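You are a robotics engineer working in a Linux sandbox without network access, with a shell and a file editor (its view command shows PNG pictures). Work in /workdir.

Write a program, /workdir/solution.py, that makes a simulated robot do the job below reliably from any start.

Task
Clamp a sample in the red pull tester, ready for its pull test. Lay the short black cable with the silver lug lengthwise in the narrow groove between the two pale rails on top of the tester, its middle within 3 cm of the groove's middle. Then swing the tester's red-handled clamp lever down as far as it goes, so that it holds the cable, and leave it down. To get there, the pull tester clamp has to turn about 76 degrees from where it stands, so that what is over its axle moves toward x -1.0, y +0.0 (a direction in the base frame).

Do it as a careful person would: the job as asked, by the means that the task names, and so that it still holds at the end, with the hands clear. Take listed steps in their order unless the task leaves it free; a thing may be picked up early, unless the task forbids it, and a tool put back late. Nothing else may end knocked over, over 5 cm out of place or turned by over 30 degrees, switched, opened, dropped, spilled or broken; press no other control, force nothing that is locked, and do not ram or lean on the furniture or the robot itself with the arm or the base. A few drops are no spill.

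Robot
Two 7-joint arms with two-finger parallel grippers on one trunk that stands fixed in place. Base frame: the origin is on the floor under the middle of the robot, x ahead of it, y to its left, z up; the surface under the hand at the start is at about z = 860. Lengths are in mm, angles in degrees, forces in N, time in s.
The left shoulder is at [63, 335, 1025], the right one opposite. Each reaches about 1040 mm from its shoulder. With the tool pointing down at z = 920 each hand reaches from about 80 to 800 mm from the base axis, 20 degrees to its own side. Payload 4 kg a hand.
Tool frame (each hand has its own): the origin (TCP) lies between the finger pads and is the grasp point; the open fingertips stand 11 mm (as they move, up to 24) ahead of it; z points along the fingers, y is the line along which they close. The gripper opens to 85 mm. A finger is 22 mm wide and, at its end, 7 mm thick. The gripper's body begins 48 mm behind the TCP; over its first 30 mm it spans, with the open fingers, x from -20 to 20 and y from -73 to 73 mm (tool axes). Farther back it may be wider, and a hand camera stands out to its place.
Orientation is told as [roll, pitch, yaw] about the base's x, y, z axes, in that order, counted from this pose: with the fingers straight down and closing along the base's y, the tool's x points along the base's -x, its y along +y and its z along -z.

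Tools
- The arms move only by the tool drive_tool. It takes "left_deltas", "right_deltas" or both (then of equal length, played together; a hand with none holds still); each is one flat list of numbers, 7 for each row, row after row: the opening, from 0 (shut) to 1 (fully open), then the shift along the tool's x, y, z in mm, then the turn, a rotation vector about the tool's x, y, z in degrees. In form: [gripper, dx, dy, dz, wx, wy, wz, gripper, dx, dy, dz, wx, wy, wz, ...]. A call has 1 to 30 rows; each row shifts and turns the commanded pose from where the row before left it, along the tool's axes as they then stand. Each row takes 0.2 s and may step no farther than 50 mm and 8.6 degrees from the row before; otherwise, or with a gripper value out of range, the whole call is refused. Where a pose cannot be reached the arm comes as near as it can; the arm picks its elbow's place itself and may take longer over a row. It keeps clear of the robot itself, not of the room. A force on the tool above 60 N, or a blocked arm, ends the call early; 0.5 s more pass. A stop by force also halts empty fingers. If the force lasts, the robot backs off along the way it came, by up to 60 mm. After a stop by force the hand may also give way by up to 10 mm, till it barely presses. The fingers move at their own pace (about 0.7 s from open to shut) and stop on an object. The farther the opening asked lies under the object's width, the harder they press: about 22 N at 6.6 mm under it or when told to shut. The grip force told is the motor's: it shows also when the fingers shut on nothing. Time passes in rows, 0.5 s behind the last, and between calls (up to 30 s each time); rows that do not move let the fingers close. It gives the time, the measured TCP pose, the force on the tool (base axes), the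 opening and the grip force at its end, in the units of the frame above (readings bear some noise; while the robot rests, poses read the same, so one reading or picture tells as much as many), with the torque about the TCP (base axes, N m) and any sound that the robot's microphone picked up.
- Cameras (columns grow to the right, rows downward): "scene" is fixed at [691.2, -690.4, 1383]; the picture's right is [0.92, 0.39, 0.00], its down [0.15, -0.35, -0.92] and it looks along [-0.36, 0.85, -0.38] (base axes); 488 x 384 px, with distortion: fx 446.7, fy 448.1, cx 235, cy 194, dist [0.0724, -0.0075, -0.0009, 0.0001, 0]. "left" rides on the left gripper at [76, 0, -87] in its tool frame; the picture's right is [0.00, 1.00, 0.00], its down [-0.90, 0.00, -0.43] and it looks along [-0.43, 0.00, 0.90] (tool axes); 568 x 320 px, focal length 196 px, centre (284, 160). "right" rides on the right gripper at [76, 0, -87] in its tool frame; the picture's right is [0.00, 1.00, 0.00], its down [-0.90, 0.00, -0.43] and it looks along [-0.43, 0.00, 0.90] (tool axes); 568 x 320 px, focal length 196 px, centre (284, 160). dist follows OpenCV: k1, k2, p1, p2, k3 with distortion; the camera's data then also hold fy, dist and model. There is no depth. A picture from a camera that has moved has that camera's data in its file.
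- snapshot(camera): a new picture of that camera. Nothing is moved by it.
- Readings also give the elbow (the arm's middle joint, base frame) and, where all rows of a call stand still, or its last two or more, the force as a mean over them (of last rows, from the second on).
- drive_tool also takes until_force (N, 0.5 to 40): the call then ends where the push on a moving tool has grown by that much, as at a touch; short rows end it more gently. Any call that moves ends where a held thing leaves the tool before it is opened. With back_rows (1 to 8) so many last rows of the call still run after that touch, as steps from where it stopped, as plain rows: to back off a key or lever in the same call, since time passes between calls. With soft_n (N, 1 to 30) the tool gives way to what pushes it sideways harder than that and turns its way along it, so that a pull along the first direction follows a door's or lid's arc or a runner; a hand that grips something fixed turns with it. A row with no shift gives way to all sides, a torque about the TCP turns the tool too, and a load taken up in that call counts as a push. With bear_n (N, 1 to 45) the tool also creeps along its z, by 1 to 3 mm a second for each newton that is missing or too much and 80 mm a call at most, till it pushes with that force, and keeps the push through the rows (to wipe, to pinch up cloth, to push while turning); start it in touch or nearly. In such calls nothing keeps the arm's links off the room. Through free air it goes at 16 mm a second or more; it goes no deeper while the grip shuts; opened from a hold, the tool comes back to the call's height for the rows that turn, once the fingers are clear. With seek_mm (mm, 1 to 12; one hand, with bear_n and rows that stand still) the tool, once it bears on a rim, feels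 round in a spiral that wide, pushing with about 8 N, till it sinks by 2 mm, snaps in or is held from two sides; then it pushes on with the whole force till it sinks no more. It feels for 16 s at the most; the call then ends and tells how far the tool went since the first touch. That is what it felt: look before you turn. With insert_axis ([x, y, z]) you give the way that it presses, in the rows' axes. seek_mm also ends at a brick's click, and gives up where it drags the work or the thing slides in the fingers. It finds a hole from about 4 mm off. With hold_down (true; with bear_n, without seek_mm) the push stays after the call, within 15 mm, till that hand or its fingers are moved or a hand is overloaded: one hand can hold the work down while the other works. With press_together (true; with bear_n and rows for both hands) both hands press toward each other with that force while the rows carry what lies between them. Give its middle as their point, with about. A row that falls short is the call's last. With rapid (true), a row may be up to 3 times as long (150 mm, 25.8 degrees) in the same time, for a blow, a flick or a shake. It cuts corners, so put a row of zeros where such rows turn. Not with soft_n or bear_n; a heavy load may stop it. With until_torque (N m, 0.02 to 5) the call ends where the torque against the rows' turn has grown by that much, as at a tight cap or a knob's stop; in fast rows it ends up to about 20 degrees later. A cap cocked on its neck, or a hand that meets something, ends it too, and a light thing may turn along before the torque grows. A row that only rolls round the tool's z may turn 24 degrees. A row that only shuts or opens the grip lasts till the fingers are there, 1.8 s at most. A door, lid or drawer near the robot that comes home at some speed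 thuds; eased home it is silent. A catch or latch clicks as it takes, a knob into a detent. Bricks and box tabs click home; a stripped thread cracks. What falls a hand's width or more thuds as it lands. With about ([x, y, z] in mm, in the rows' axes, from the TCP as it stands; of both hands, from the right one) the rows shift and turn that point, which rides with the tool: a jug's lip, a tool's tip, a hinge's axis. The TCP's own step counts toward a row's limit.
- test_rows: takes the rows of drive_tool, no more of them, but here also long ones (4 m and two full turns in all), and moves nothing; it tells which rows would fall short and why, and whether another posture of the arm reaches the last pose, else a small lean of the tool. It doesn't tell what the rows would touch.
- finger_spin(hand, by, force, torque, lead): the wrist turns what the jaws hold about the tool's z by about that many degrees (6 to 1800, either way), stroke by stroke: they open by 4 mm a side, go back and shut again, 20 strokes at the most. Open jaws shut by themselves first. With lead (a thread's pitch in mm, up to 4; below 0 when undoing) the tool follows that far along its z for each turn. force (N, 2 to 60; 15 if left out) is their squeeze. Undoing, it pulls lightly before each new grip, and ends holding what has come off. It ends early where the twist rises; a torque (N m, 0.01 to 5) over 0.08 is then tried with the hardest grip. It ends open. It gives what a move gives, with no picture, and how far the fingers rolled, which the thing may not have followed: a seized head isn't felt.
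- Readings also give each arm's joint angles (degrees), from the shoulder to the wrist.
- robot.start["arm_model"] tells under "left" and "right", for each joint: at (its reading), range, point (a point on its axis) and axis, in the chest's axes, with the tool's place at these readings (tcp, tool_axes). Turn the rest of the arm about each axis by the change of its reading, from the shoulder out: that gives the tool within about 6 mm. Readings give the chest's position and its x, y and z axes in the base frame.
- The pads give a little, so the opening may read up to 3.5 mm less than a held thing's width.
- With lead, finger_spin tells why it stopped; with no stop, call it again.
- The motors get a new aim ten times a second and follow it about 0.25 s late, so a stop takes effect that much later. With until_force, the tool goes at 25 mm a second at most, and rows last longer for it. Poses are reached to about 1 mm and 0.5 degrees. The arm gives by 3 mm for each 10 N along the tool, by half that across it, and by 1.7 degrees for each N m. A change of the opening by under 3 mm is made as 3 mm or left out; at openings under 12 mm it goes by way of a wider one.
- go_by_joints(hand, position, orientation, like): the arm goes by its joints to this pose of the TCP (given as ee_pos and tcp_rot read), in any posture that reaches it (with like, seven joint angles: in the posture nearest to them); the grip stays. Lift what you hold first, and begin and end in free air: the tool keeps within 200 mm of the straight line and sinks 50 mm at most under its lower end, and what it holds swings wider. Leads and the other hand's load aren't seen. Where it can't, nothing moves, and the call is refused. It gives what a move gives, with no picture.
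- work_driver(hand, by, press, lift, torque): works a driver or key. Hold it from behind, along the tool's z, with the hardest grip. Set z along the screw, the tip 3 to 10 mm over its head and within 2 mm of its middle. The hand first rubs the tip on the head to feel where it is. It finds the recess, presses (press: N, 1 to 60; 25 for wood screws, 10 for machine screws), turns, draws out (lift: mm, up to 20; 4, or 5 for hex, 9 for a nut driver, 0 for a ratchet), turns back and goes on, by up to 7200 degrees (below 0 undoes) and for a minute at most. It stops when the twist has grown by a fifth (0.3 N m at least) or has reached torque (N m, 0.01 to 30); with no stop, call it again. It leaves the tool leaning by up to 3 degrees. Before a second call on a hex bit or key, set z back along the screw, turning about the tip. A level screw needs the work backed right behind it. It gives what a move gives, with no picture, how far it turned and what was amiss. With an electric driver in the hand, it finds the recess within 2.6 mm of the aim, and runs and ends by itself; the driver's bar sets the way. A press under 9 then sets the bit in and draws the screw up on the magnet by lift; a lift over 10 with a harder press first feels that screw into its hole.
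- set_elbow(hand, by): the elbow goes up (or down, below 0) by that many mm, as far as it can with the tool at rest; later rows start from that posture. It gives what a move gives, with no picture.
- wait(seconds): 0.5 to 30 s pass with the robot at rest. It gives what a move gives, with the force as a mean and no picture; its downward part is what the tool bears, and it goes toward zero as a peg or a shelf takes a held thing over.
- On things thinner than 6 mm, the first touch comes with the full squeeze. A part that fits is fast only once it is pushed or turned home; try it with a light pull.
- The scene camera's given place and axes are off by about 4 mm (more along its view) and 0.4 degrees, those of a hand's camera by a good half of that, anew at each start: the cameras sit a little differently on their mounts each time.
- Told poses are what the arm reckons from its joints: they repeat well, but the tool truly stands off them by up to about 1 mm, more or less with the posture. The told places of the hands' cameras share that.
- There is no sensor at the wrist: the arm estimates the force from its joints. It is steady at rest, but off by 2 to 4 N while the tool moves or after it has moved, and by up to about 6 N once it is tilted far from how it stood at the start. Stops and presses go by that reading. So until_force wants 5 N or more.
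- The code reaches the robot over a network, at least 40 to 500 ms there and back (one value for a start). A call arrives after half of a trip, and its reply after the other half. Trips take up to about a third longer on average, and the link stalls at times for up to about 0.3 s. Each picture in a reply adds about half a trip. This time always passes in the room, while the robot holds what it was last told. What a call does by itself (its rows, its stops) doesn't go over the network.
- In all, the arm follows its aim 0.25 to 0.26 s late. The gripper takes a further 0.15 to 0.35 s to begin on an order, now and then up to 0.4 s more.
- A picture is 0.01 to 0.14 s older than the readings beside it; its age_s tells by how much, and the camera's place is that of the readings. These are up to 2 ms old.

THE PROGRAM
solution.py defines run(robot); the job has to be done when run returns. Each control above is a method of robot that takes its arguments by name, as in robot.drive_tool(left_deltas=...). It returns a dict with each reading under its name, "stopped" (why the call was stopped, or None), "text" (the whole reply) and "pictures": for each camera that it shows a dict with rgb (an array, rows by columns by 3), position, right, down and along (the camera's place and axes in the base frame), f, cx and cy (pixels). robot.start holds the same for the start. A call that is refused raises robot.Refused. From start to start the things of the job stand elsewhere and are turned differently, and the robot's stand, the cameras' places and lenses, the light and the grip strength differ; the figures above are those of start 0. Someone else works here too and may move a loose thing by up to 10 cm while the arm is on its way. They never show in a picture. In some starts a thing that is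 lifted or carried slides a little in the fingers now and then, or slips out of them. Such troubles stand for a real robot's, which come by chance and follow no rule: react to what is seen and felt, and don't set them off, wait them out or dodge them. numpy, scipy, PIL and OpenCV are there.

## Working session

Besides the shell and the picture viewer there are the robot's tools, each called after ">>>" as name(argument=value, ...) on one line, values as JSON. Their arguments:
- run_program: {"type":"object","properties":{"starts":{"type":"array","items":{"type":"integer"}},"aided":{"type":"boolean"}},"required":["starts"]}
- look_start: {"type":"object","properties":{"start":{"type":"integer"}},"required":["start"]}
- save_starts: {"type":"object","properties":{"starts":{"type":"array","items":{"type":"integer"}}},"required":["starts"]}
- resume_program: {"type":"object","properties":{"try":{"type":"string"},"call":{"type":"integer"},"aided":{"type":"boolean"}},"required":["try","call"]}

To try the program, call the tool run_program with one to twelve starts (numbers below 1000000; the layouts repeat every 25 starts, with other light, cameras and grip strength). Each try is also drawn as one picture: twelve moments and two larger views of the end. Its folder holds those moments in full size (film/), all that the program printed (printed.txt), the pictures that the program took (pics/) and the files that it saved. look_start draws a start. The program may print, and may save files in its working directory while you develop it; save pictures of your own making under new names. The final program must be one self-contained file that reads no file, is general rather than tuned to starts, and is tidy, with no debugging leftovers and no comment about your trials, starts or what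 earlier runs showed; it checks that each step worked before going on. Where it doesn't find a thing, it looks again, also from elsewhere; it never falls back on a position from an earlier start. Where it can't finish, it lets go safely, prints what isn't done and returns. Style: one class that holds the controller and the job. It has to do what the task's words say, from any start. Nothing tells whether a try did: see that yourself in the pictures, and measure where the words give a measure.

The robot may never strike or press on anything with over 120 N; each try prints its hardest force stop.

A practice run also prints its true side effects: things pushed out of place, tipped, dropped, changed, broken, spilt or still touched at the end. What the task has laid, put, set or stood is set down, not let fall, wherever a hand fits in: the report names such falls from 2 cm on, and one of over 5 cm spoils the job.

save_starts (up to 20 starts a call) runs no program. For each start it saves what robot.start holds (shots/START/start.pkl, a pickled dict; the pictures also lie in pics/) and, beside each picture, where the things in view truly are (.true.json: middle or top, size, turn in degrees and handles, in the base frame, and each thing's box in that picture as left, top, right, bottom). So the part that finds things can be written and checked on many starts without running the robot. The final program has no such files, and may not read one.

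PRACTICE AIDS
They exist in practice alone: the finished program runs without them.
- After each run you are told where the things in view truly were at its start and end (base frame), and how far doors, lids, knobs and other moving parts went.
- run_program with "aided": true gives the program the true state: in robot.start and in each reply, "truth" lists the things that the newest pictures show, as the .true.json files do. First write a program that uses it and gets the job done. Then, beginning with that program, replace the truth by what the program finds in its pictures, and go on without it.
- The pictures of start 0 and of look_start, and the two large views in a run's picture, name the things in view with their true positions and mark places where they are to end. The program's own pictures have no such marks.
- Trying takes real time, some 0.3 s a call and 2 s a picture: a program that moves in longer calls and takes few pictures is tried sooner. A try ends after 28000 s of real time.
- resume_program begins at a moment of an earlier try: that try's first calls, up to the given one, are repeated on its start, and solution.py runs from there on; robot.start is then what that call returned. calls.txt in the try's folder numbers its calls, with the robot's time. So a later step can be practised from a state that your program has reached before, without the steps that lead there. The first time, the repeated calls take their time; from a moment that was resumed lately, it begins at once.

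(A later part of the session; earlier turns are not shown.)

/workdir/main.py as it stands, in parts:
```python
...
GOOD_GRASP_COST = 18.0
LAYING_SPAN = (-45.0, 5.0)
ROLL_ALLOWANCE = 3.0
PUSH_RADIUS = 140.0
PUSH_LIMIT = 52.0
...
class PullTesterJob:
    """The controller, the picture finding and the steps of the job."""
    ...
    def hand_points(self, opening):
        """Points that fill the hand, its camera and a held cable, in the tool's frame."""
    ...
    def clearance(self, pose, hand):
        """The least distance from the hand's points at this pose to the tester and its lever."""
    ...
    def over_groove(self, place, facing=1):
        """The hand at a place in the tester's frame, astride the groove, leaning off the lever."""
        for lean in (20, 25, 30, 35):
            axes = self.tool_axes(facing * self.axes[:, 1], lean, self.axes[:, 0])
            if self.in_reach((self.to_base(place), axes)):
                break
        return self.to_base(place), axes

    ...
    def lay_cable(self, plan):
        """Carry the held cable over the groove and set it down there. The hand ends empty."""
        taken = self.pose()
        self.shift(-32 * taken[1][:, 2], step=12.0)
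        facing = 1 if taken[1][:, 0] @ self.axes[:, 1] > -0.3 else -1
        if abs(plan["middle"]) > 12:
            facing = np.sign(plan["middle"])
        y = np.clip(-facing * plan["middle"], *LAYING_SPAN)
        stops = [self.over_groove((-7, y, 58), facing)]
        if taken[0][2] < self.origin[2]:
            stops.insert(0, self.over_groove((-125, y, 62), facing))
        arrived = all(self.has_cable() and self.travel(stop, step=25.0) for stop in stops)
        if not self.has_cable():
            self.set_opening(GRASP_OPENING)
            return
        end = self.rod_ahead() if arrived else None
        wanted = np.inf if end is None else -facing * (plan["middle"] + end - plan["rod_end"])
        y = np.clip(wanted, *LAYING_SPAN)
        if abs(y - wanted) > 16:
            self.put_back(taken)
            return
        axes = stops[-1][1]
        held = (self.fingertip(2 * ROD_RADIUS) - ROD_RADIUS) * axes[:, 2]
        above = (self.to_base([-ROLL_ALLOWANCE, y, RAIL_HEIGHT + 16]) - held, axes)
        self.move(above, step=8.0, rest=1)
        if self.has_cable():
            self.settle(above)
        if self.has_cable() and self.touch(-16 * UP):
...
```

View /tmp/c.png

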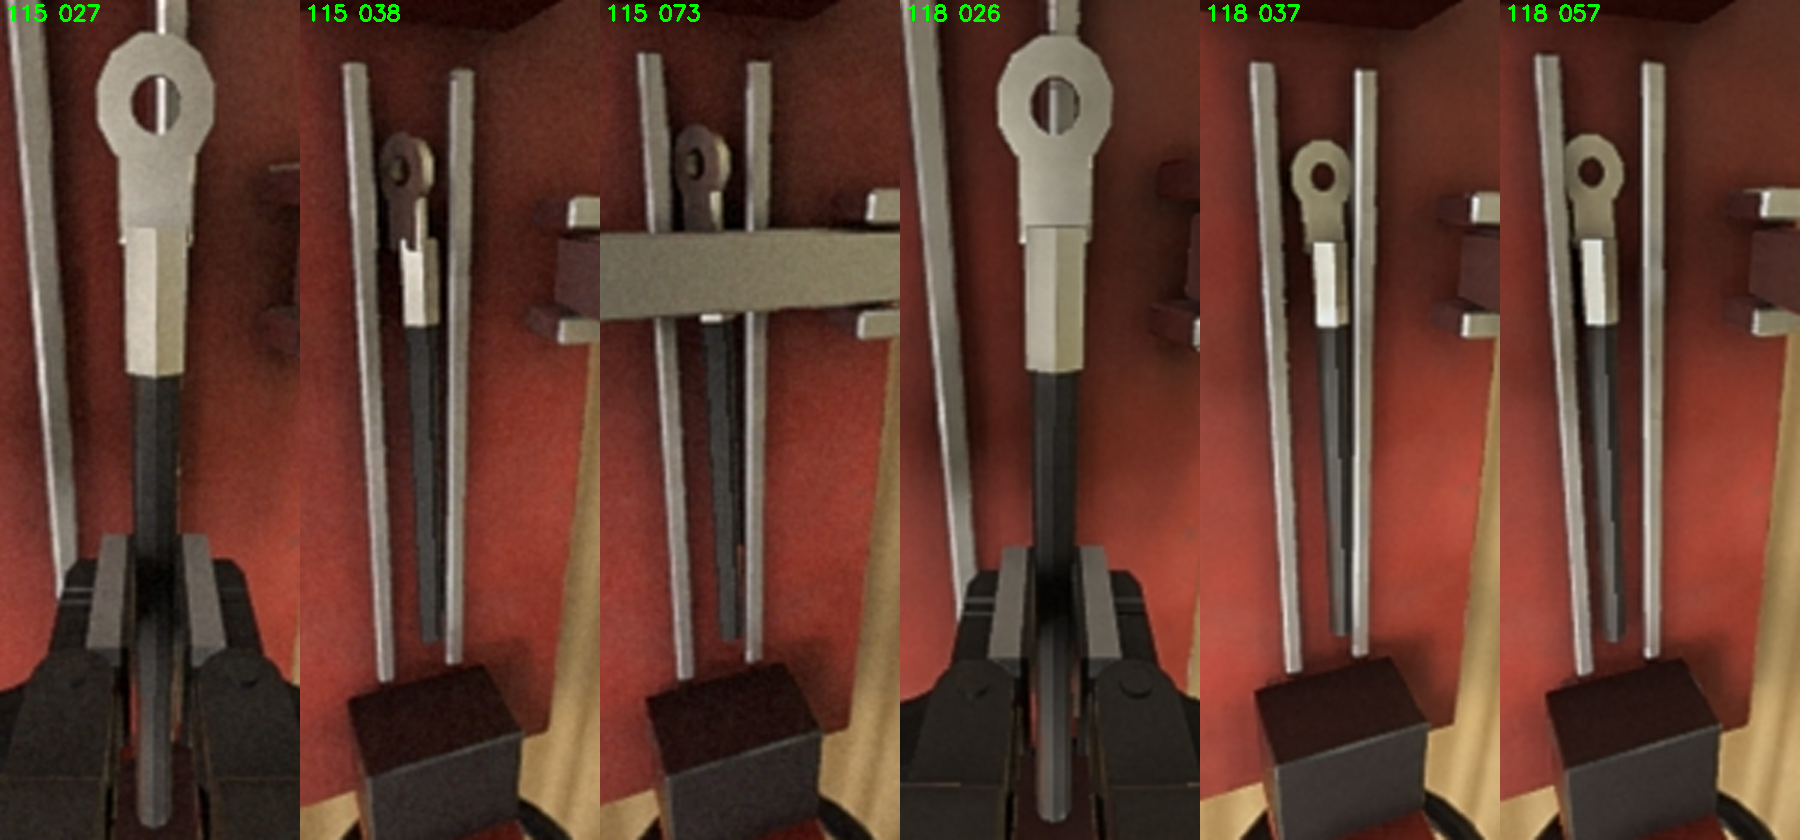

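```bash
cd /workdir && python3 - <<'E'
s=open('main.py').read()
s=s.replace("""LAYING_SPAN = (-45.0, 5.0)
""","""LAYING_SPAN = (-45.0, 5.0)
LAYING_SHIFT = 8.0                         # keeps the lug's flat ring out from under the lever
""")
s=s.replace("""        y = np.clip(-facing * plan["middle"], *LAYING_SPAN)
""","""        y = np.clip(LAYING_SHIFT - facing * plan["middle"], *LAYING_SPAN)
""")
s=s.replace("""        wanted = np.inf if end is None else -facing * (plan["middle"] + end - plan["rod_end"])
        y = np.clip(wanted, *LAYING_SPAN)
        if abs(y - wanted) > 16:
""","""        centred = np.inf if end is None else -facing * (plan["middle"] + end - plan["rod_end"])
        y = np.clip(centred + LAYING_SHIFT, *LAYING_SPAN)
        if abs(y - centred) > 16:
""")
open('main.py','w').write(s)
E
diff dev/main_v8.py main.py; awk 'length>100' main.py; cp main.py solution.py
python3 - <<'E'
import sys; sys.path.insert(0,'/workdir')
import numpy as np, main
class R: start={'left_tcp_rot':[0,0,0],'right_tcp_rot':[0,0,0],'left_ee_pos':[0,0,0],'right_ee_pos':[0,0,0]}
j=main.PullTesterJob(R); j.origin=np.array([650.,-60,940])
for op in (9,17):
  hand=j.hand_points(op); hand=hand[hand[:,2]<-10]
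  print(op,[(y,[round(j.clearance(j.over_groove((-7,y,z)),hand),1) for z in (30,58,75)]) for y in (-10,-2,5)])
E
```

```text
70a71
> LAYING_SHIFT = 8.0                         # keeps the lug's flat ring out from under the lever
890c891
<         y = np.clip(-facing * plan["middle"], *LAYING_SPAN)
---
>         y = np.clip(LAYING_SHIFT - facing * plan["middle"], *LAYING_SPAN)
899,901c900,902
<         wanted = np.inf if end is None else -facing * (plan["middle"] + end - plan["rod_end"])
<         y = np.clip(wanted, *LAYING_SPAN)
<         if abs(y - wanted) > 16:
---
>         centred = np.inf if end is None else -facing * (plan["middle"] + end - plan["rod_end"])
>         y = np.clip(centred + LAYING_SHIFT, *LAYING_SPAN)
>         if abs(y - centred) > 16:
9 [(-10, [np.float64(20.8), np.float64(22.5), np.float64(20.4)]), (-2, [np.float64(20.7), np.float64(17.7), np.float64(15.2)]), (5, [np.float64(15.0), np.float64(14.9), np.float64(12.0)])]
17 [(-10, [np.float64(20.8), np.float64(22.5), np.float64(20.4)]), (-2, [np.float64(20.7), np.float64(17.7), np.float64(15.2)]), (5, [np.float64(15.0), np.float64(14.9), np.float64(12.0)])]
```

>>> run_program(starts=[125,126,127,129,130,131,132,133,134,135,136,140])

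```text
start 125: the program ran to its end; ended at 83 s after 55 calls; force stops 0; side effects: none; picture: runs/022_start125/film.png
truly, at the start (base frame, mm): crimped cable tail middle [399.0, -90.0, 865.0], turned 90.0 degrees; pull tester groove top [600.0, -10.0, 940.0], turned -90.0 degrees; pull tester clamp middle [634.0, 40.0, 1037.0], turned to 80.0 degrees (shut 0.0, open 80.0); pull tester wheel middle [608.0, -206.0, 990.0], turned to 0.0 degrees (shut 0.0, open 360.0); pull tester zero button middle [524.0, -60.0, 912.0], slid to -0.0 (shut 0.0, open 4.0); bag of cable ties middle [431.0, 149.0, 866.0]; stripped cable tail middle [415.0, -330.0, 868.0], turned -90.0 degrees; stripped cable tail middle [440.0, -330.0, 868.0], turned -90.0 degrees; stripped tail tray middle [440.0, -330.0, 872.0], turned -180.0 degrees; stripped cable tail middle [465.0, -330.0, 868.0], turned -90.0 degrees; hot air dial middle [490.0, 375.0, 891.0], turned to 0.0 degrees (shut 0.0, open 120.0)
truly, at the end (base frame, mm): crimped cable tail middle [597.0, -2.0, 945.0], turned 90.0 degrees; pull tester groove top [600.0, -10.0, 940.0], turned -90.0 degrees; pull tester clamp middle [567.0, 40.0, 957.0], turned to -0.0 degrees (shut 0.0, open 80.0); pull tester zero button middle [524.0, -60.0, 912.0], slid to -0.0 (shut 0.0, open 4.0); pull tester wheel middle [608.0, -206.0, 990.0], turned to 0.0 degrees (shut 0.0, open 360.0); bag of cable ties middle [431.0, 149.0, 866.0]; sleeved cable tail middle [379.0, 416.0, 865.0], turned -94.0 degrees; length of yellow wire middle [398.0, 402.0, 862.0]; hot air dial middle [490.0, 375.0, 891.0], turned to 0.0 degrees (shut 0.0, open 120.0); stripped cable tail middle [440.0, -330.0, 868.0], turned -90.0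 degrees; stripped cable tail middle [415.0, -330.0, 868.0], turned -90.0 degrees; stripped cable tail middle [465.0, -330.0, 868.0], turned -90.0 degrees; stripped tail tray middle [440.0, -330.0, 872.0], turned -180.0 degrees; wiring bench first drawer middle [481.0, 0.0, 735.0], slid to 0.0 (shut 0.0, open 360.0)
truly, parts that move: pull tester clamp turns from 0 (shut) to 80 (open) degrees: 80 at the start, -0 to 80 on the way, -0 at the end; pull tester wheel turns from 0 (shut) to 360 (open) degrees: 0 at the start, 0 to 0 on the way, 0 at the end; pull tester zero button slides from 0 (shut) to 4 (open) mm: -0 at the start, -0 to -0 on the way, -0 at the end; hot air dial turns from 0 (shut) to 120 (open) degrees: 0 at the start, 0 to 0 on the way, 0 at the end; wiring bench first drawer slides from 0 (shut) to 360 (open) mm: 0 at the start, 0 to 0 on the way, 0 at the end
Done: the cable lies in the groove and the clamp lever is down.

start 126: the program ran to its end; ended at 81 s after 57 calls; force stops 0; side effects: none; picture: runs/022_start126/film.png
truly, at the start (base frame, mm): crimped cable tail middle [408.0, -225.0, 865.0], turned 90.0 degrees; pull tester groove top [650.0, -60.0, 940.0], turned -90.0 degrees; pull tester clamp middle [684.0, -10.0, 1037.0], turned to 80.0 degrees (shut 0.0, open 80.0); bag of cable ties middle [481.0, 99.0, 866.0]; pull tester zero button middle [574.0, -110.0, 912.0], slid to -0.0 (shut 0.0, open 4.0); pull tester wheel middle [658.0, -256.0, 990.0], turned to 0.0 degrees (shut 0.0, open 360.0); stripped cable tail middle [465.0, -380.0, 868.0], turned -90.0 degrees; stripped cable tail middle [490.0, -380.0, 868.0], turned -90.0 degrees; stripped tail tray middle [490.0, -380.0, 872.0],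 turned -180.0 degrees; stripped cable tail middle [515.0, -380.0, 868.0], turned -90.0 degrees; hot air dial middle [540.0, 325.0, 891.0], turned to 0.0 degrees (shut 0.0, open 120.0); length of yellow wire middle [448.0, 352.0, 862.0]; sleeved cable tail middle [429.0, 366.0, 865.0], turned -94.0 degrees
truly, at the end (base frame, mm): crimped cable tail middle [651.0, -51.0, 945.0], turned 90.0 degrees; pull tester groove top [650.0, -60.0, 940.0], turned -90.0 degrees; pull tester clamp middle [617.0, -10.0, 957.0], turned to -0.0 degrees (shut 0.0, open 80.0); pull tester zero button middle [574.0, -110.0, 912.0], slid to -0.0 (shut 0.0, open 4.0); pull tester wheel middle [658.0, -256.0, 990.0], turned to 0.0 degrees (shut 0.0, open 360.0); bag of cable ties middle [481.0, 99.0, 866.0]; stripped cable tail middle [490.0, -380.0, 868.0], turned -90.0 degrees; stripped cable tail middle [465.0, -380.0, 868.0], turned -90.0 degrees; stripped cable tail middle [515.0, -380.0, 868.0], turned -90.0 degrees; sleeved cable tail middle [429.0, 366.0, 865.0], turned -94.0 degrees; stripped tail tray middle [490.0, -380.0, 872.0], turned -180.0 degrees; wiring bench first drawer middle [531.0, -50.0, 735.0], slid to 0.0 (shut 0.0, open 360.0); length of yellow wire middle [448.0, 352.0, 862.0]
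truly, parts that move: pull tester clamp turns from 0 (shut) to 80 (open) degrees: 80 at the start, -0 to 80 on the way, -0 at the end; pull tester zero button slides from 0 (shut) to 4 (open) mm: -0 at the start, -0 to -0 on the way, -0 at the end; pull tester wheel turns from 0 (shut) to 360 (open) degrees: 0 at the start, 0 to 0 on the way, 0 at the end; hot air dial turns from 0 (shut) to 120 (open) degrees: 0 at the start, 0 to 0 on the way, 0 at the end; wiring bench first drawer slides from 0 (shut) to 360 (open) mm: 0 at the start, 0 to 0 on the way, 0 at the end
Done: the cable lies in the groove and the clamp lever is down.

start 127: the program ran to its end; ended at 88 s after 57 calls; force stops 0; side effects: none; picture: runs/022_start127/film.png
truly, at the start (base frame, mm): crimped cable tail middle [419.0, -43.0, 865.0], turned 90.0 degrees; pull tester groove top [650.0, -10.0, 940.0], turned -90.0 degrees; pull tester clamp middle [684.0, 40.0, 1037.0], turned to 80.0 degrees (shut 0.0, open 80.0); bag of cable ties middle [481.0, 149.0, 866.0]; pull tester zero button middle [574.0, -60.0, 912.0], slid to -0.0 (shut 0.0, open 4.0); pull tester wheel middle [658.0, -206.0, 990.0], turned to 0.0 degrees (shut 0.0, open 360.0); hot air dial middle [540.0, 375.0, 891.0], turned to 0.0 degrees (shut 0.0, open 120.0); length of yellow wire middle [448.0, 402.0, 862.0]; sleeved cable tail middle [429.0, 416.0, 865.0], turned -94.0 degrees; stripped cable tail middle [465.0, -330.0, 868.0], turned -90.0 degrees; stripped cable tail middle [490.0, -330.0, 868.0], turned -90.0 degrees; stripped tail tray middle [490.0, -330.0, 872.0], turned -180.0 degrees; stripped cable tail middle [515.0, -330.0, 868.0], turned -90.0 degrees
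truly, at the end (base frame, mm): crimped cable tail middle [650.0, -1.0, 945.0], turned 91.0 degrees; pull tester groove top [650.0, -10.0, 940.0], turned -90.0 degrees; pull tester clamp middle [617.0, 40.0, 957.0], turned to -0.0 degrees (shut 0.0, open 80.0); pull tester zero button middle [574.0, -60.0, 912.0], slid to -0.0 (shut 0.0, open 4.0); pull tester wheel middle [658.0, -206.0, 990.0], turned to 0.0 degrees (shut 0.0, open 360.0); bag of cable ties middle [481.0, 149.0, 866.0]; sleeved cable tail middle [429.0, 416.0, 865.0], turned -94.0 degrees; stripped cable tail middle [465.0, -330.0, 868.0], turned -90.0 degrees; stripped cable tail middle [490.0, -330.0, 868.0], turned -90.0 degrees; stripped cable tail middle [515.0, -330.0, 868.0], turned -90.0 degrees; length of yellow wire middle [448.0, 402.0, 862.0]; stripped tail tray middle [490.0, -330.0, 872.0], turned -180.0 degrees; wiring bench first drawer middle [531.0, 0.0, 735.0], slid to 0.0 (shut 0.0, open 360.0); hot air dial middle [540.0, 375.0, 891.0], turned to 0.0 degrees (shut 0.0, open 120.0)
truly, parts that move: pull tester clamp turns from 0 (shut) to 80 (open) degrees: 80 at the start, -0 to 80 on the way, -0 at the end; pull tester zero button slides from 0 (shut) to 4 (open) mm: -0 at the start, -0 to -0 on the way, -0 at the end; pull tester wheel turns from 0 (shut) to 360 (open) degrees: 0 at the start, 0 to 0 on the way, 0 at the end; hot air dial turns from 0 (shut) to 120 (open) degrees: 0 at the start, 0 to 0 on the way, 0 at the end; wiring bench first drawer slides from 0 (shut) to 360 (open) mm: 0 at the start, 0 to 0 on the way, 0 at the end
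Done: the cable lies in the groove and the clamp lever is down.

start 129: the program ran to its end; ended at 84 s after 56 calls; force stops 0; side effects: none; picture: runs/022_start129/film.png
truly, at the start (base frame, mm): crimped cable tail middle [340.0, -120.0, 865.0], turned 90.0 degrees; pull tester groove top [650.0, -10.0, 940.0], turned -90.0 degrees; pull tester clamp middle [684.0, 40.0, 1037.0], turned to 80.0 degrees (shut 0.0, open 80.0); bag of cable ties middle [481.0, 150.0, 866.0]; pull tester wheel middle [658.0, -206.0, 990.0], turned to 0.0 degrees (shut 0.0, open 360.0); pull tester zero button middle [574.0, -60.0, 912.0], slid to -0.0 (shut 0.0, open 4.0); stripped cable tail middle [465.0, -330.0, 868.0], turned -90.0 degrees; stripped cable tail middle [490.0, -330.0, 868.0], turned -90.0 degrees; stripped tail tray middle [490.0, -330.0, 872.0], turned -180.0 degrees; stripped cable tail middle [515.0, -330.0, 868.0], turned -90.0 degrees; hot air dial middle [539.0, 375.0, 891.0], turned to 0.0 degrees (shut 0.0, open 120.0); length of yellow wire middle [448.0, 402.0, 862.0]; sleeved cable tail middle [429.0, 416.0, 865.0], turned -94.0 degrees
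truly, at the end (base frame, mm): crimped cable tail middle [653.0, -1.0, 945.0], turned 91.0 degrees; pull tester groove top [650.0, -10.0, 940.0], turned -90.0 degrees; pull tester clamp middle [617.0, 40.0, 957.0], turned to -0.0 degrees (shut 0.0, open 80.0); pull tester zero button middle [574.0, -60.0, 912.0], slid to -0.0 (shut 0.0, open 4.0); pull tester wheel middle [658.0, -206.0, 990.0], turned to 0.0 degrees (shut 0.0, open 360.0); bag of cable ties middle [481.0, 150.0, 866.0]; sleeved cable tail middle [429.0, 416.0, 865.0], turned -94.0 degrees; stripped cable tail middle [490.0, -330.0, 868.0], turned -90.0 degrees; stripped cable tail middle [465.0, -330.0, 868.0], turned -90.0 degrees; stripped cable tail middle [515.0, -330.0, 868.0], turned -90.0 degrees; stripped tail tray middle [490.0, -330.0, 872.0], turned -180.0 degrees; length of yellow wire middle [448.0, 402.0, 862.0]; wiring bench first drawer middle [531.0, 0.0, 735.0], slid to 0.0 (shut 0.0, open 360.0); hot air dial middle [539.0, 375.0, 891.0], turned to 0.0 degrees (shut 0.0, open 120.0)
truly, parts that move: pull tester clamp turns from 0 (shut) to 80 (open) degrees: 80 at the start, -0 to 80 on the way, -0 at the end; pull tester wheel turns from 0 (shut) to 360 (open) degrees: 0 at the start, 0 to 0 on the way, 0 at the end; pull tester zero button slides from 0 (shut) to 4 (open) mm: -0 at the start, -0 to -0 on the way, -0 at the end; hot air dial turns from 0 (shut) to 120 (open) degrees: 0 at the start, 0 to 0 on the way, 0 at the end; wiring bench first drawer slides from 0 (shut) to 360 (open) mm: 0 at the start, 0 to 0 on the way, 0 at the end
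Done: the cable lies in the groove and the clamp lever is down.

start 130: the program ran to its end; ended at 86 s after 56 calls; force stops 0; side effects: none; picture: runs/022_start130/film.png
truly, at the start (base frame, mm): crimped cable tail middle [416.0, 63.0, 865.0], turned 90.0 degrees; pull tester groove top [650.0, -10.0, 940.0], turned -90.0 degrees; pull tester clamp middle [684.0, 40.0, 1037.0], turned to 80.0 degrees (shut 0.0, open 80.0); bag of cable ties middle [481.0, 149.0, 866.0]; pull tester zero button middle [574.0, -60.0, 912.0], slid to -0.0 (shut 0.0, open 4.0); pull tester wheel middle [658.0, -206.0, 990.0], turned to 0.0 degrees (shut 0.0, open 360.0); stripped cable tail middle [465.0, -330.0, 868.0], turned -90.0 degrees; stripped cable tail middle [490.0, -330.0, 868.0], turned -90.0 degrees; stripped tail tray middle [490.0, -330.0, 872.0], turned -180.0 degrees; stripped cable tail middle [515.0, -330.0, 868.0], turned -90.0 degrees; hot air dial middle [540.0, 375.0, 891.0], turned to -0.0 degrees (shut 0.0, open 120.0); length of yellow wire middle [448.0, 402.0, 862.0]; sleeved cable tail middle [429.0, 416.0, 865.0], turned -94.0 degrees
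truly, at the end (base frame, mm): crimped cable tail middle [650.0, -2.0, 945.0], turned 90.0 degrees; pull tester groove top [650.0, -10.0, 940.0], turned -90.0 degrees; pull tester clamp middle [617.0, 40.0, 957.0], turned to -0.0 degrees (shut 0.0, open 80.0); pull tester zero button middle [574.0, -60.0, 912.0], slid to -0.0 (shut 0.0, open 4.0); pull tester wheel middle [658.0, -206.0, 990.0], turned to 0.0 degrees (shut 0.0, open 360.0); bag of cable ties middle [481.0, 149.0, 866.0]; sleeved cable tail middle [429.0, 416.0, 865.0], turned -94.0 degrees; stripped cable tail middle [490.0, -330.0, 868.0], turned -90.0 degrees; stripped cable tail middle [465.0, -330.0, 868.0], turned -90.0 degrees; stripped cable tail middle [515.0, -330.0, 868.0], turned -90.0 degrees; stripped tail tray middle [490.0, -330.0, 872.0], turned -180.0 degrees; length of yellow wire middle [448.0, 402.0, 862.0]; wiring bench first drawer middle [531.0, 0.0, 735.0], slid to 0.0 (shut 0.0, open 360.0); hot air dial middle [540.0, 375.0, 891.0], turned to -0.0 degrees (shut 0.0, open 120.0)
truly, parts that move: pull tester clamp turns from 0 (shut) to 80 (open) degrees: 80 at the start, -0 to 80 on the way, -0 at the end; pull tester zero button slides from 0 (shut) to 4 (open) mm: -0 at the start, -0 to -0 on the way, -0 at the end; pull tester wheel turns from 0 (shut) to 360 (open) degrees: 0 at the start, 0 to 0 on the way, 0 at the end; hot air dial turns from 0 (shut) to 120 (open) degrees: -0 at the start, -0 to -0 on the way, -0 at the end; wiring bench first drawer slides from 0 (shut) to 360 (open) mm: 0 at the start, 0 to 0 on the way, 0 at the end
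Done: the cable lies in the groove and the clamp lever is down.

start 131: the program ran to its end; ended at 96 s after 59 calls; force stops 0; side effects: none; picture: runs/022_start131/film.png
truly, at the start (base frame, mm): crimped cable tail middle [464.0, -95.0, 865.0], turned 90.0 degrees; pull tester groove top [650.0, -60.0, 940.0], turned -90.0 degrees; pull tester clamp middle [684.0, -10.0, 1037.0], turned to 80.0 degrees (shut 0.0, open 80.0); bag of cable ties middle [481.0, 99.0, 866.0]; pull tester zero button middle [574.0, -110.0, 912.0], slid to -0.0 (shut 0.0, open 4.0); pull tester wheel middle [658.0, -256.0, 990.0], turned to 0.0 degrees (shut 0.0, open 360.0); hot air dial middle [540.0, 325.0, 891.0], turned to -0.0 degrees (shut 0.0, open 120.0); length of yellow wire middle [448.0, 352.0, 862.0]; sleeved cable tail middle [429.0, 366.0, 865.0], turned -94.0 degrees; stripped cable tail middle [465.0, -380.0, 868.0], turned -90.0 degrees; stripped cable tail middle [490.0, -380.0, 868.0], turned -90.0 degrees
truly, at the end (base frame, mm): crimped cable tail middle [652.0, -52.0, 945.0], turned 91.0 degrees; pull tester groove top [650.0, -60.0, 940.0], turned -90.0 degrees; pull tester clamp middle [617.0, -10.0, 957.0], turned to -0.0 degrees (shut 0.0, open 80.0); pull tester zero button middle [574.0, -110.0, 912.0], slid to -0.0 (shut 0.0, open 4.0); pull tester wheel middle [658.0, -256.0, 990.0], turned to 0.0 degrees (shut 0.0, open 360.0); bag of cable ties middle [481.0, 99.0, 866.0]; stripped cable tail middle [490.0, -380.0, 868.0], turned -90.0 degrees; stripped cable tail middle [465.0, -380.0, 868.0], turned -90.0 degrees; stripped cable tail middle [515.0, -380.0, 868.0], turned -90.0 degrees; stripped tail tray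 middle [490.0, -380.0, 872.0], turned -180.0 degrees; sleeved cable tail middle [429.0, 366.0, 865.0], turned -94.0 degrees; wiring bench first drawer middle [531.0, -50.0, 735.0], slid to 0.0 (shut 0.0, open 360.0); length of yellow wire middle [448.0, 352.0, 862.0]
truly, parts that move: pull tester clamp turns from 0 (shut) to 80 (open) degrees: 80 at the start, -0 to 80 on the way, -0 at the end; pull tester zero button slides from 0 (shut) to 4 (open) mm: -0 at the start, -0 to -0 on the way, -0 at the end; pull tester wheel turns from 0 (shut) to 360 (open) degrees: 0 at the start, 0 to 0 on the way, 0 at the end; hot air dial turns from 0 (shut) to 120 (open) degrees: -0 at the start, -0 to -0 on the way, -0 at the end; wiring bench first drawer slides from 0 (shut) to 360 (open) mm: 0 at the start, 0 to 0 on the way, 0 at the end
Done: the cable lies in the groove and the clamp lever is down.

start 132: the program ran to its end; ended at 82 s after 55 calls; force stops 0; side effects: none; picture: runs/022_start132/film.png
truly, at the start (base frame, mm): crimped cable tail middle [421.0, -52.0, 865.0], turned 90.0 degrees; pull tester groove top [650.0, 40.0, 940.0], turned -90.0 degrees; pull tester clamp middle [684.0, 90.0, 1037.0], turned to 80.0 degrees (shut 0.0, open 80.0); pull tester zero button middle [574.0, -10.0, 912.0], slid to -0.0 (shut 0.0, open 4.0); pull tester wheel middle [658.0, -156.0, 990.0], turned to 0.0 degrees (shut 0.0, open 360.0); stripped cable tail middle [465.0, -280.0, 868.0], turned -90.0 degrees; bag of cable ties middle [481.0, 199.0, 866.0]; stripped cable tail middle [490.0, -280.0, 868.0], turned -90.0 degrees; stripped tail tray middle [490.0, -280.0, 872.0], turned -180.0 degrees; stripped cable tail middle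 [515.0, -280.0, 868.0], turned -90.0 degrees
truly, at the end (base frame, mm): crimped cable tail middle [654.0, 47.0, 945.0], turned 92.0 degrees; pull tester groove top [650.0, 40.0, 940.0], turned -90.0 degrees; pull tester clamp middle [617.0, 90.0, 957.0], turned to -0.0 degrees (shut 0.0, open 80.0); pull tester zero button middle [574.0, -10.0, 912.0], slid to -0.0 (shut 0.0, open 4.0); pull tester wheel middle [658.0, -156.0, 990.0], turned to 0.0 degrees (shut 0.0, open 360.0); bag of cable ties middle [481.0, 199.0, 866.0]; sleeved cable tail middle [429.0, 466.0, 865.0], turned -94.0 degrees; length of yellow wire middle [448.0, 452.0, 862.0]; stripped cable tail middle [490.0, -280.0, 868.0], turned -90.0 degrees; stripped cable tail middle [465.0, -280.0, 868.0], turned -90.0 degrees; stripped cable tail middle [515.0, -280.0, 868.0], turned -90.0 degrees; stripped tail tray middle [490.0, -280.0, 872.0], turned -180.0 degrees; wiring bench first drawer middle [531.0, 50.0, 735.0], slid to 0.0 (shut 0.0, open 360.0); hot air dial middle [540.0, 425.0, 891.0], turned to 0.0 degrees (shut 0.0, open 120.0)
truly, parts that move: pull tester clamp turns from 0 (shut) to 80 (open) degrees: 80 at the start, -0 to 80 on the way, -0 at the end; pull tester zero button slides from 0 (shut) to 4 (open) mm: -0 at the start, -0 to -0 on the way, -0 at the end; pull tester wheel turns from 0 (shut) to 360 (open) degrees: 0 at the start, 0 to 0 on the way, 0 at the end; hot air dial turns from 0 (shut) to 120 (open) degrees: 0 at the start, 0 to 0 on the way, 0 at the end; wiring bench first drawer slides from 0 (shut) to 360 (open) mm: 0 at the start, 0 to 0 on the way, 0 at the end
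Done: the cable lies in the groove and the clamp lever is down.

start 133: the program ran to its end; ended at 77 s after 56 calls; force stops 0; side effects: none; picture: runs/022_start133/film.png
truly, at the start (base frame, mm): crimped cable tail middle [297.0, 84.0, 865.0], turned 90.0 degrees; pull tester groove top [600.0, -10.0, 940.0], turned -90.0 degrees; pull tester clamp middle [634.0, 40.0, 1037.0], turned to 80.0 degrees (shut 0.0, open 80.0); pull tester zero button middle [524.0, -60.0, 912.0], slid to -0.0 (shut 0.0, open 4.0); pull tester wheel middle [608.0, -206.0, 990.0], turned to 0.0 degrees (shut 0.0, open 360.0); bag of cable ties middle [431.0, 149.0, 866.0]; hot air dial middle [490.0, 375.0, 891.0], turned to 0.0 degrees (shut 0.0, open 120.0); stripped cable tail middle [415.0, -330.0, 868.0], turned -90.0 degrees; length of yellow wire middle [398.0, 402.0, 862.0]; stripped cable tail middle [440.0, -330.0, 868.0], turned -90.0 degrees; sleeved cable tail middle [379.0, 416.0, 865.0], turned -94.0 degrees; stripped tail tray middle [440.0, -330.0, 872.0], turned -180.0 degrees; stripped cable tail middle [465.0, -330.0, 868.0], turned -90.0 degrees
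truly, at the end (base frame, mm): crimped cable tail middle [604.0, -1.0, 945.0], turned 91.0 degrees; pull tester groove top [600.0, -10.0, 940.0], turned -90.0 degrees; pull tester clamp middle [567.0, 40.0, 957.0], turned to -0.0 degrees (shut 0.0, open 80.0); pull tester zero button middle [524.0, -60.0, 912.0], slid to -0.0 (shut 0.0, open 4.0); pull tester wheel middle [608.0, -206.0, 990.0], turned to 0.0 degrees (shut 0.0, open 360.0); bag of cable ties middle [431.0, 149.0, 866.0]; sleeved cable tail middle [379.0, 416.0, 865.0], turned -94.0 degrees; length of yellow wire middle [398.0, 402.0, 862.0]; stripped cable tail middle [440.0, -330.0, 868.0], turned -90.0 degrees; stripped cable tail middle [415.0, -330.0, 868.0], turned -90.0 degrees; hot air dial middle [490.0, 375.0, 891.0], turned to 0.0 degrees (shut 0.0, open 120.0); stripped cable tail middle [465.0, -330.0, 868.0], turned -90.0 degrees; stripped tail tray middle [440.0, -330.0, 872.0], turned -180.0 degrees; wiring bench first drawer middle [481.0, 0.0, 735.0], slid to 0.0 (shut 0.0, open 360.0)
truly, parts that move: pull tester clamp turns from 0 (shut) to 80 (open) degrees: 80 at the start, -0 to 80 on the way, -0 at the end; pull tester zero button slides from 0 (shut) to 4 (open) mm: -0 at the start, -0 to -0 on the way, -0 at the end; pull tester wheel turns from 0 (shut) to 360 (open) degrees: 0 at the start, 0 to 0 on the way, 0 at the end; hot air dial turns from 0 (shut) to 120 (open) degrees: 0 at the start, 0 to 0 on the way, 0 at the end; wiring bench first drawer slides from 0 (shut) to 360 (open) mm: 0 at the start, 0 to 0 on the way, 0 at the end
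Done: the cable lies in the groove and the clamp lever is down.

start 134: the program ran to its end; ended at 86 s after 59 calls; force stops 0; side effects: none; picture: runs/022_start134/film.png
truly, at the start (base frame, mm): crimped cable tail middle [341.0, 40.0, 865.0], turned 90.0 degrees; pull tester groove top [600.0, -10.0, 940.0], turned -90.0 degrees; pull tester clamp middle [634.0, 40.0, 1037.0], turned to 80.0 degrees (shut 0.0, open 80.0); pull tester zero button middle [524.0, -60.0, 912.0], slid to -0.0 (shut 0.0, open 4.0); pull tester wheel middle [608.0, -206.0, 990.0], turned to 0.0 degrees (shut 0.0, open 360.0); bag of cable ties middle [431.0, 149.0, 866.0]; stripped cable tail middle [415.0, -330.0, 868.0], turned -90.0 degrees; stripped cable tail middle [440.0, -330.0, 868.0], turned -90.0 degrees; stripped tail tray middle [440.0, -330.0, 872.0], turned -180.0 degrees; stripped cable tail middle [465.0, -330.0, 868.0], turned -90.0 degrees; hot air dial middle [490.0, 375.0, 891.0], turned to -0.0 degrees (shut 0.0, open 120.0); length of yellow wire middle [398.0, 402.0, 862.0]; sleeved cable tail middle [379.0, 416.0, 865.0], turned -94.0 degrees
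truly, at the end (base frame, mm): crimped cable tail middle [602.0, -1.0, 945.0], turned 91.0 degrees; pull tester groove top [600.0, -10.0, 940.0], turned -90.0 degrees; pull tester clamp middle [567.0, 40.0, 957.0], turned to -0.0 degrees (shut 0.0, open 80.0); pull tester zero button middle [524.0, -60.0, 912.0], slid to -0.0 (shut 0.0, open 4.0); pull tester wheel middle [608.0, -206.0, 990.0], turned to 0.0 degrees (shut 0.0, open 360.0); bag of cable ties middle [431.0, 149.0, 866.0]; sleeved cable tail middle [379.0, 416.0, 865.0], turned -94.0 degrees; length of yellow wire middle [398.0, 402.0, 862.0]; hot air dial middle [490.0, 375.0, 891.0], turned to -0.0 degrees (shut 0.0, open 120.0); stripped cable tail middle [440.0, -330.0, 868.0], turned -90.0 degrees; stripped cable tail middle [415.0, -330.0, 868.0], turned -90.0 degrees; stripped cable tail middle [465.0, -330.0, 868.0], turned -90.0 degrees; stripped tail tray middle [440.0, -330.0, 872.0], turned -180.0 degrees; wiring bench first drawer middle [481.0, 0.0, 735.0], slid to 0.0 (shut 0.0, open 360.0)
truly, parts that move: pull tester clamp turns from 0 (shut) to 80 (open) degrees: 80 at the start, -0 to 80 on the way, -0 at the end; pull tester zero button slides from 0 (shut) to 4 (open) mm: -0 at the start, -0 to -0 on the way, -0 at the end; pull tester wheel turns from 0 (shut) to 360 (open) degrees: 0 at the start, 0 to 0 on the way, 0 at the end; hot air dial turns from 0 (shut) to 120 (open) degrees: -0 at the start, -0 to -0 on the way, -0 at the end; wiring bench first drawer slides from 0 (shut) to 360 (open) mm: 0 at the start, 0 to 0 on the way, 0 at the end
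Done: the cable lies in the groove and the clamp lever is down.

start 135: the program ran to its end; ended at 143 s after 66 calls; force stops 0; side effects: none; picture: runs/022_start135/film.png
truly, at the start (base frame, mm): crimped cable tail middle [538.0, -132.0, 865.0], turned 90.0 degrees; pull tester groove top [650.0, -10.0, 940.0], turned -90.0 degrees; pull tester clamp middle [684.0, 40.0, 1037.0], turned to 80.0 degrees (shut 0.0, open 80.0); bag of cable ties middle [481.0, 149.0, 866.0]; pull tester wheel middle [658.0, -206.0, 990.0], turned to 0.0 degrees (shut 0.0, open 360.0); stripped cable tail middle [465.0, -330.0, 868.0], turned -90.0 degrees; pull tester zero button middle [574.0, -60.0, 912.0], slid to -0.0 (shut 0.0, open 4.0); stripped cable tail middle [490.0, -330.0, 868.0], turned -90.0 degrees; stripped tail tray middle [490.0, -330.0, 872.0], turned -180.0 degrees; stripped cable tail middle [515.0, -330.0, 868.0], turned -90.0 degrees; hot air dial middle [540.0, 375.0, 891.0], turned to 0.0 degrees (shut 0.0, open 120.0); length of yellow wire middle [448.0, 402.0, 862.0]; sleeved cable tail middle [429.0, 416.0, 865.0], turned -94.0 degrees
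truly, at the end (base frame, mm): crimped cable tail middle [653.0, -3.0, 945.0], turned 90.0 degrees; pull tester groove top [650.0, -10.0, 940.0], turned -90.0 degrees; pull tester clamp middle [617.0, 40.0, 957.0], turned to -0.0 degrees (shut 0.0, open 80.0); pull tester zero button middle [574.0, -60.0, 912.0], slid to -0.0 (shut 0.0, open 4.0); pull tester wheel middle [658.0, -206.0, 990.0], turned to 0.0 degrees (shut 0.0, open 360.0); bag of cable ties middle [481.0, 149.0, 866.0]; sleeved cable tail middle [429.0, 416.0, 865.0], turned -94.0 degrees; stripped cable tail middle [490.0, -330.0, 868.0], turned -90.0 degrees; stripped cable tail middle [465.0, -330.0, 868.0], turned -90.0 degrees; stripped cable tail middle [515.0, -330.0, 868.0], turned -90.0 degrees; length of yellow wire middle [448.0, 402.0, 862.0]; stripped tail tray middle [490.0, -330.0, 872.0], turned -180.0 degrees; wiring bench first drawer middle [531.0, 0.0, 735.0], slid to 0.0 (shut 0.0, open 360.0); hot air dial middle [540.0, 375.0, 891.0], turned to 0.0 degrees (shut 0.0, open 120.0)
truly, parts that move: pull tester clamp turns from 0 (shut) to 80 (open) degrees: 80 at the start, -0 to 80 on the way, -0 at the end; pull tester wheel turns from 0 (shut) to 360 (open) degrees: 0 at the start, 0 to 0 on the way, 0 at the end; pull tester zero button slides from 0 (shut) to 4 (open) mm: -0 at the start, -0 to -0 on the way, -0 at the end; hot air dial turns from 0 (shut) to 120 (open) degrees: 0 at the start, 0 to 0 on the way, 0 at the end; wiring bench first drawer slides from 0 (shut) to 360 (open) mm: 0 at the start, 0 to 0 on the way, 0 at the end
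Done: the cable lies in the groove and the clamp lever is down.

start 136: the program ran to its end; ended at 114 s after 60 calls; force stops 0; side effects: none; picture: runs/022_start136/film.png
truly, at the start (base frame, mm): crimped cable tail middle [335.0, -16.0, 865.0], turned 90.0 degrees; pull tester groove top [600.0, 40.0, 940.0], turned -90.0 degrees; pull tester clamp middle [634.0, 90.0, 1037.0], turned to 80.0 degrees (shut 0.0, open 80.0); pull tester wheel middle [608.0, -156.0, 990.0], turned to 0.0 degrees (shut 0.0, open 360.0); pull tester zero button middle [524.0, -10.0, 912.0], slid to -0.0 (shut 0.0, open 4.0); bag of cable ties middle [431.0, 199.0, 866.0]; stripped cable tail middle [415.0, -280.0, 868.0], turned -90.0 degrees; stripped cable tail middle [440.0, -280.0, 868.0], turned -90.0 degrees; stripped tail tray middle [440.0, -280.0, 872.0], turned -180.0 degrees; stripped cable tail middle [465.0, -280.0, 868.0], turned -90.0 degrees; hot air dial middle [490.0, 425.0, 891.0], turned to 0.0 degrees (shut 0.0, open 120.0)
truly, at the end (base frame, mm): crimped cable tail middle [597.0, 47.0, 945.0], turned 89.0 degrees; pull tester groove top [600.0, 40.0, 940.0], turned -90.0 degrees; pull tester clamp middle [567.0, 90.0, 957.0], turned to -0.0 degrees (shut 0.0, open 80.0); pull tester zero button middle [524.0, -10.0, 912.0], slid to -0.0 (shut 0.0, open 4.0); pull tester wheel middle [608.0, -156.0, 990.0], turned to 0.0 degrees (shut 0.0, open 360.0); bag of cable ties middle [431.0, 199.0, 866.0]; sleeved cable tail middle [379.0, 466.0, 865.0], turned -94.0 degrees; length of yellow wire middle [398.0, 452.0, 862.0]; hot air dial middle [490.0, 425.0, 891.0], turned to 0.0 degrees (shut 0.0, open 120.0); stripped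 cable tail middle [440.0, -280.0, 868.0], turned -90.0 degrees; stripped cable tail middle [415.0, -280.0, 868.0], turned -90.0 degrees; stripped cable tail middle [465.0, -280.0, 868.0], turned -90.0 degrees; stripped tail tray middle [440.0, -280.0, 872.0], turned -180.0 degrees; wiring bench first drawer middle [481.0, 50.0, 735.0], slid to 0.0 (shut 0.0, open 360.0)
truly, parts that move: pull tester clamp turns from 0 (shut) to 80 (open) degrees: 80 at the start, -0 to 80 on the way, -0 at the end; pull tester wheel turns from 0 (shut) to 360 (open) degrees: 0 at the start, 0 to 0 on the way, 0 at the end; pull tester zero button slides from 0 (shut) to 4 (open) mm: -0 at the start, -0 to -0 on the way, -0 at the end; hot air dial turns from 0 (shut) to 120 (open) degrees: 0 at the start, 0 to 0 on the way, 0 at the end; wiring bench first drawer slides from 0 (shut) to 360 (open) mm: 0 at the start, 0 to 0 on the way, 0 at the end
Done: the cable lies in the groove and the clamp lever is down.

start 140: the program ran to its end; ended at 80 s after 57 calls; force stops 0; side effects: none; picture: runs/022_start140/film.png
truly, at the start (base frame, mm): crimped cable tail middle [290.0, -64.0, 865.0], turned 90.0 degrees; pull tester groove top [600.0, -10.0, 940.0], turned -90.0 degrees; pull tester clamp middle [634.0, 40.0, 1037.0], turned to 80.0 degrees (shut 0.0, open 80.0); pull tester wheel middle [608.0, -206.0, 990.0], turned to 0.0 degrees (shut 0.0, open 360.0); pull tester zero button middle [524.0, -60.0, 912.0], slid to -0.0 (shut 0.0, open 4.0); bag of cable ties middle [431.0, 150.0, 866.0]; stripped cable tail middle [415.0, -330.0, 868.0], turned -90.0 degrees; stripped cable tail middle [440.0, -330.0, 868.0], turned -90.0 degrees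; stripped tail tray middle [440.0, -330.0, 872.0], turned -180.0 degrees; stripped cable tail middle [465.0, -330.0, 868.0], turned -90.0 degrees; hot air dial middle [489.0, 375.0, 891.0], turned to -0.0 degrees (shut 0.0, open 120.0); length of yellow wire middle [398.0, 402.0, 862.0]; sleeved cable tail middle [379.0, 416.0, 865.0], turned -94.0 degrees
truly, at the end (base frame, mm): crimped cable tail middle [603.0, -3.0, 945.0], turned 91.0 degrees; pull tester groove top [600.0, -10.0, 940.0], turned -90.0 degrees; pull tester clamp middle [567.0, 40.0, 957.0], turned to -0.0 degrees (shut 0.0, open 80.0); pull tester zero button middle [524.0, -60.0, 912.0], slid to -0.0 (shut 0.0, open 4.0); pull tester wheel middle [608.0, -206.0, 990.0], turned to 0.0 degrees (shut 0.0, open 360.0); bag of cable ties middle [431.0, 150.0, 866.0]; sleeved cable tail middle [379.0, 416.0, 865.0], turned -94.0 degrees; length of yellow wire middle [398.0, 402.0, 862.0]; stripped cable tail middle [440.0, -330.0, 868.0], turned -90.0 degrees; stripped cable tail middle [415.0, -330.0, 868.0], turned -90.0 degrees; stripped cable tail middle [465.0, -330.0, 868.0], turned -90.0 degrees; stripped tail tray middle [440.0, -330.0, 872.0], turned -180.0 degrees; hot air dial middle [489.0, 375.0, 891.0], turned to -0.0 degrees (shut 0.0, open 120.0); wiring bench first drawer middle [481.0, 0.0, 735.0], slid to 0.0 (shut 0.0, open 360.0)
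truly, parts that move: pull tester clamp turns from 0 (shut) to 80 (open) degrees: 80 at the start, -0 to 80 on the way, -0 at the end; pull tester wheel turns from 0 (shut) to 360 (open) degrees: 0 at the start, 0 to 0 on the way, 0 at the end; pull tester zero button slides from 0 (shut) to 4 (open) mm: -0 at the start, -0 to -0 on the way, -0 at the end; hot air dial turns from 0 (shut) to 120 (open) degrees: -0 at the start, -0 to -0 on the way, -0 at the end; wiring bench first drawer slides from 0 (shut) to 360 (open) mm: 0 at the start, 0 to 0 on the way, 0 at the end
Done: the cable lies in the groove and the clamp lever is down.
```

```bash
cd /workdir && python3 - <<'E'
import cv2, numpy as np, glob
ims=[]
for d in sorted(glob.glob('runs/022_start*')):
    p=sorted(glob.glob(d+'/pics/*_right.png'))[-1]
    im=cv2.imread(p); h,w=im.shape[:2]
    o=cv2.resize(im[0:int(h*.85),w//2-70:w//2+60],(260,544),interpolation=cv2.INTER_CUBIC)
    cv2.putText(o,d[-3:],(5,20),0,0.7,(0,255,0),2); ims.append(o)
cv2.imwrite('/tmp/ends.png',np.vstack([np.hstack(ims[:6]),np.hstack(ims[6:])]))
E
ls runs | tr '\n' ' '; echo; cat runs/022_*/printed.txt | sort | uniq -c; cmp solution.py runs/022_start135/solution.py && echo same; grep -c "truth\|open(\|pickle" solution.py
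```

```text
002_start1 004_start0 005_start0 006_start3 007_start3 008_start0 009_start0 010_start10 010_start13 010_start19 010_start26 010_start35 010_start5 011_start10 011_start19 012_start52 012_start53 012_start54 012_start56 012_start57 012_start58 012_start59 012_start61 012_start62 012_start64 013_start65 013_start66 013_start67 013_start68 013_start70 013_start71 014_start66 014_start67 015_start66 015_start67 015_start72 015_start73 015_start74 016_start66 016_start72 016_start74 017_start100 017_start101 017_start102 017_start103 017_start104 017_start105 017_start106 017_start107 019_start103 020_start103 020_start108 020_start109 020_start110 020_start111 020_start112 020_start113 020_start114 021_start115 021_start116 021_start117 021_start118 021_start119 021_start120 021_start121 021_start122 021_start123 021_start124 022_start125 022_start126 022_start127 022_start129 022_start130 022_start131 022_start132 022_start133 022_start134 022_start135 022_start136 022_start140 
     12 Done: the cable lies in the groove and the clamp lever is down.
same
0
```

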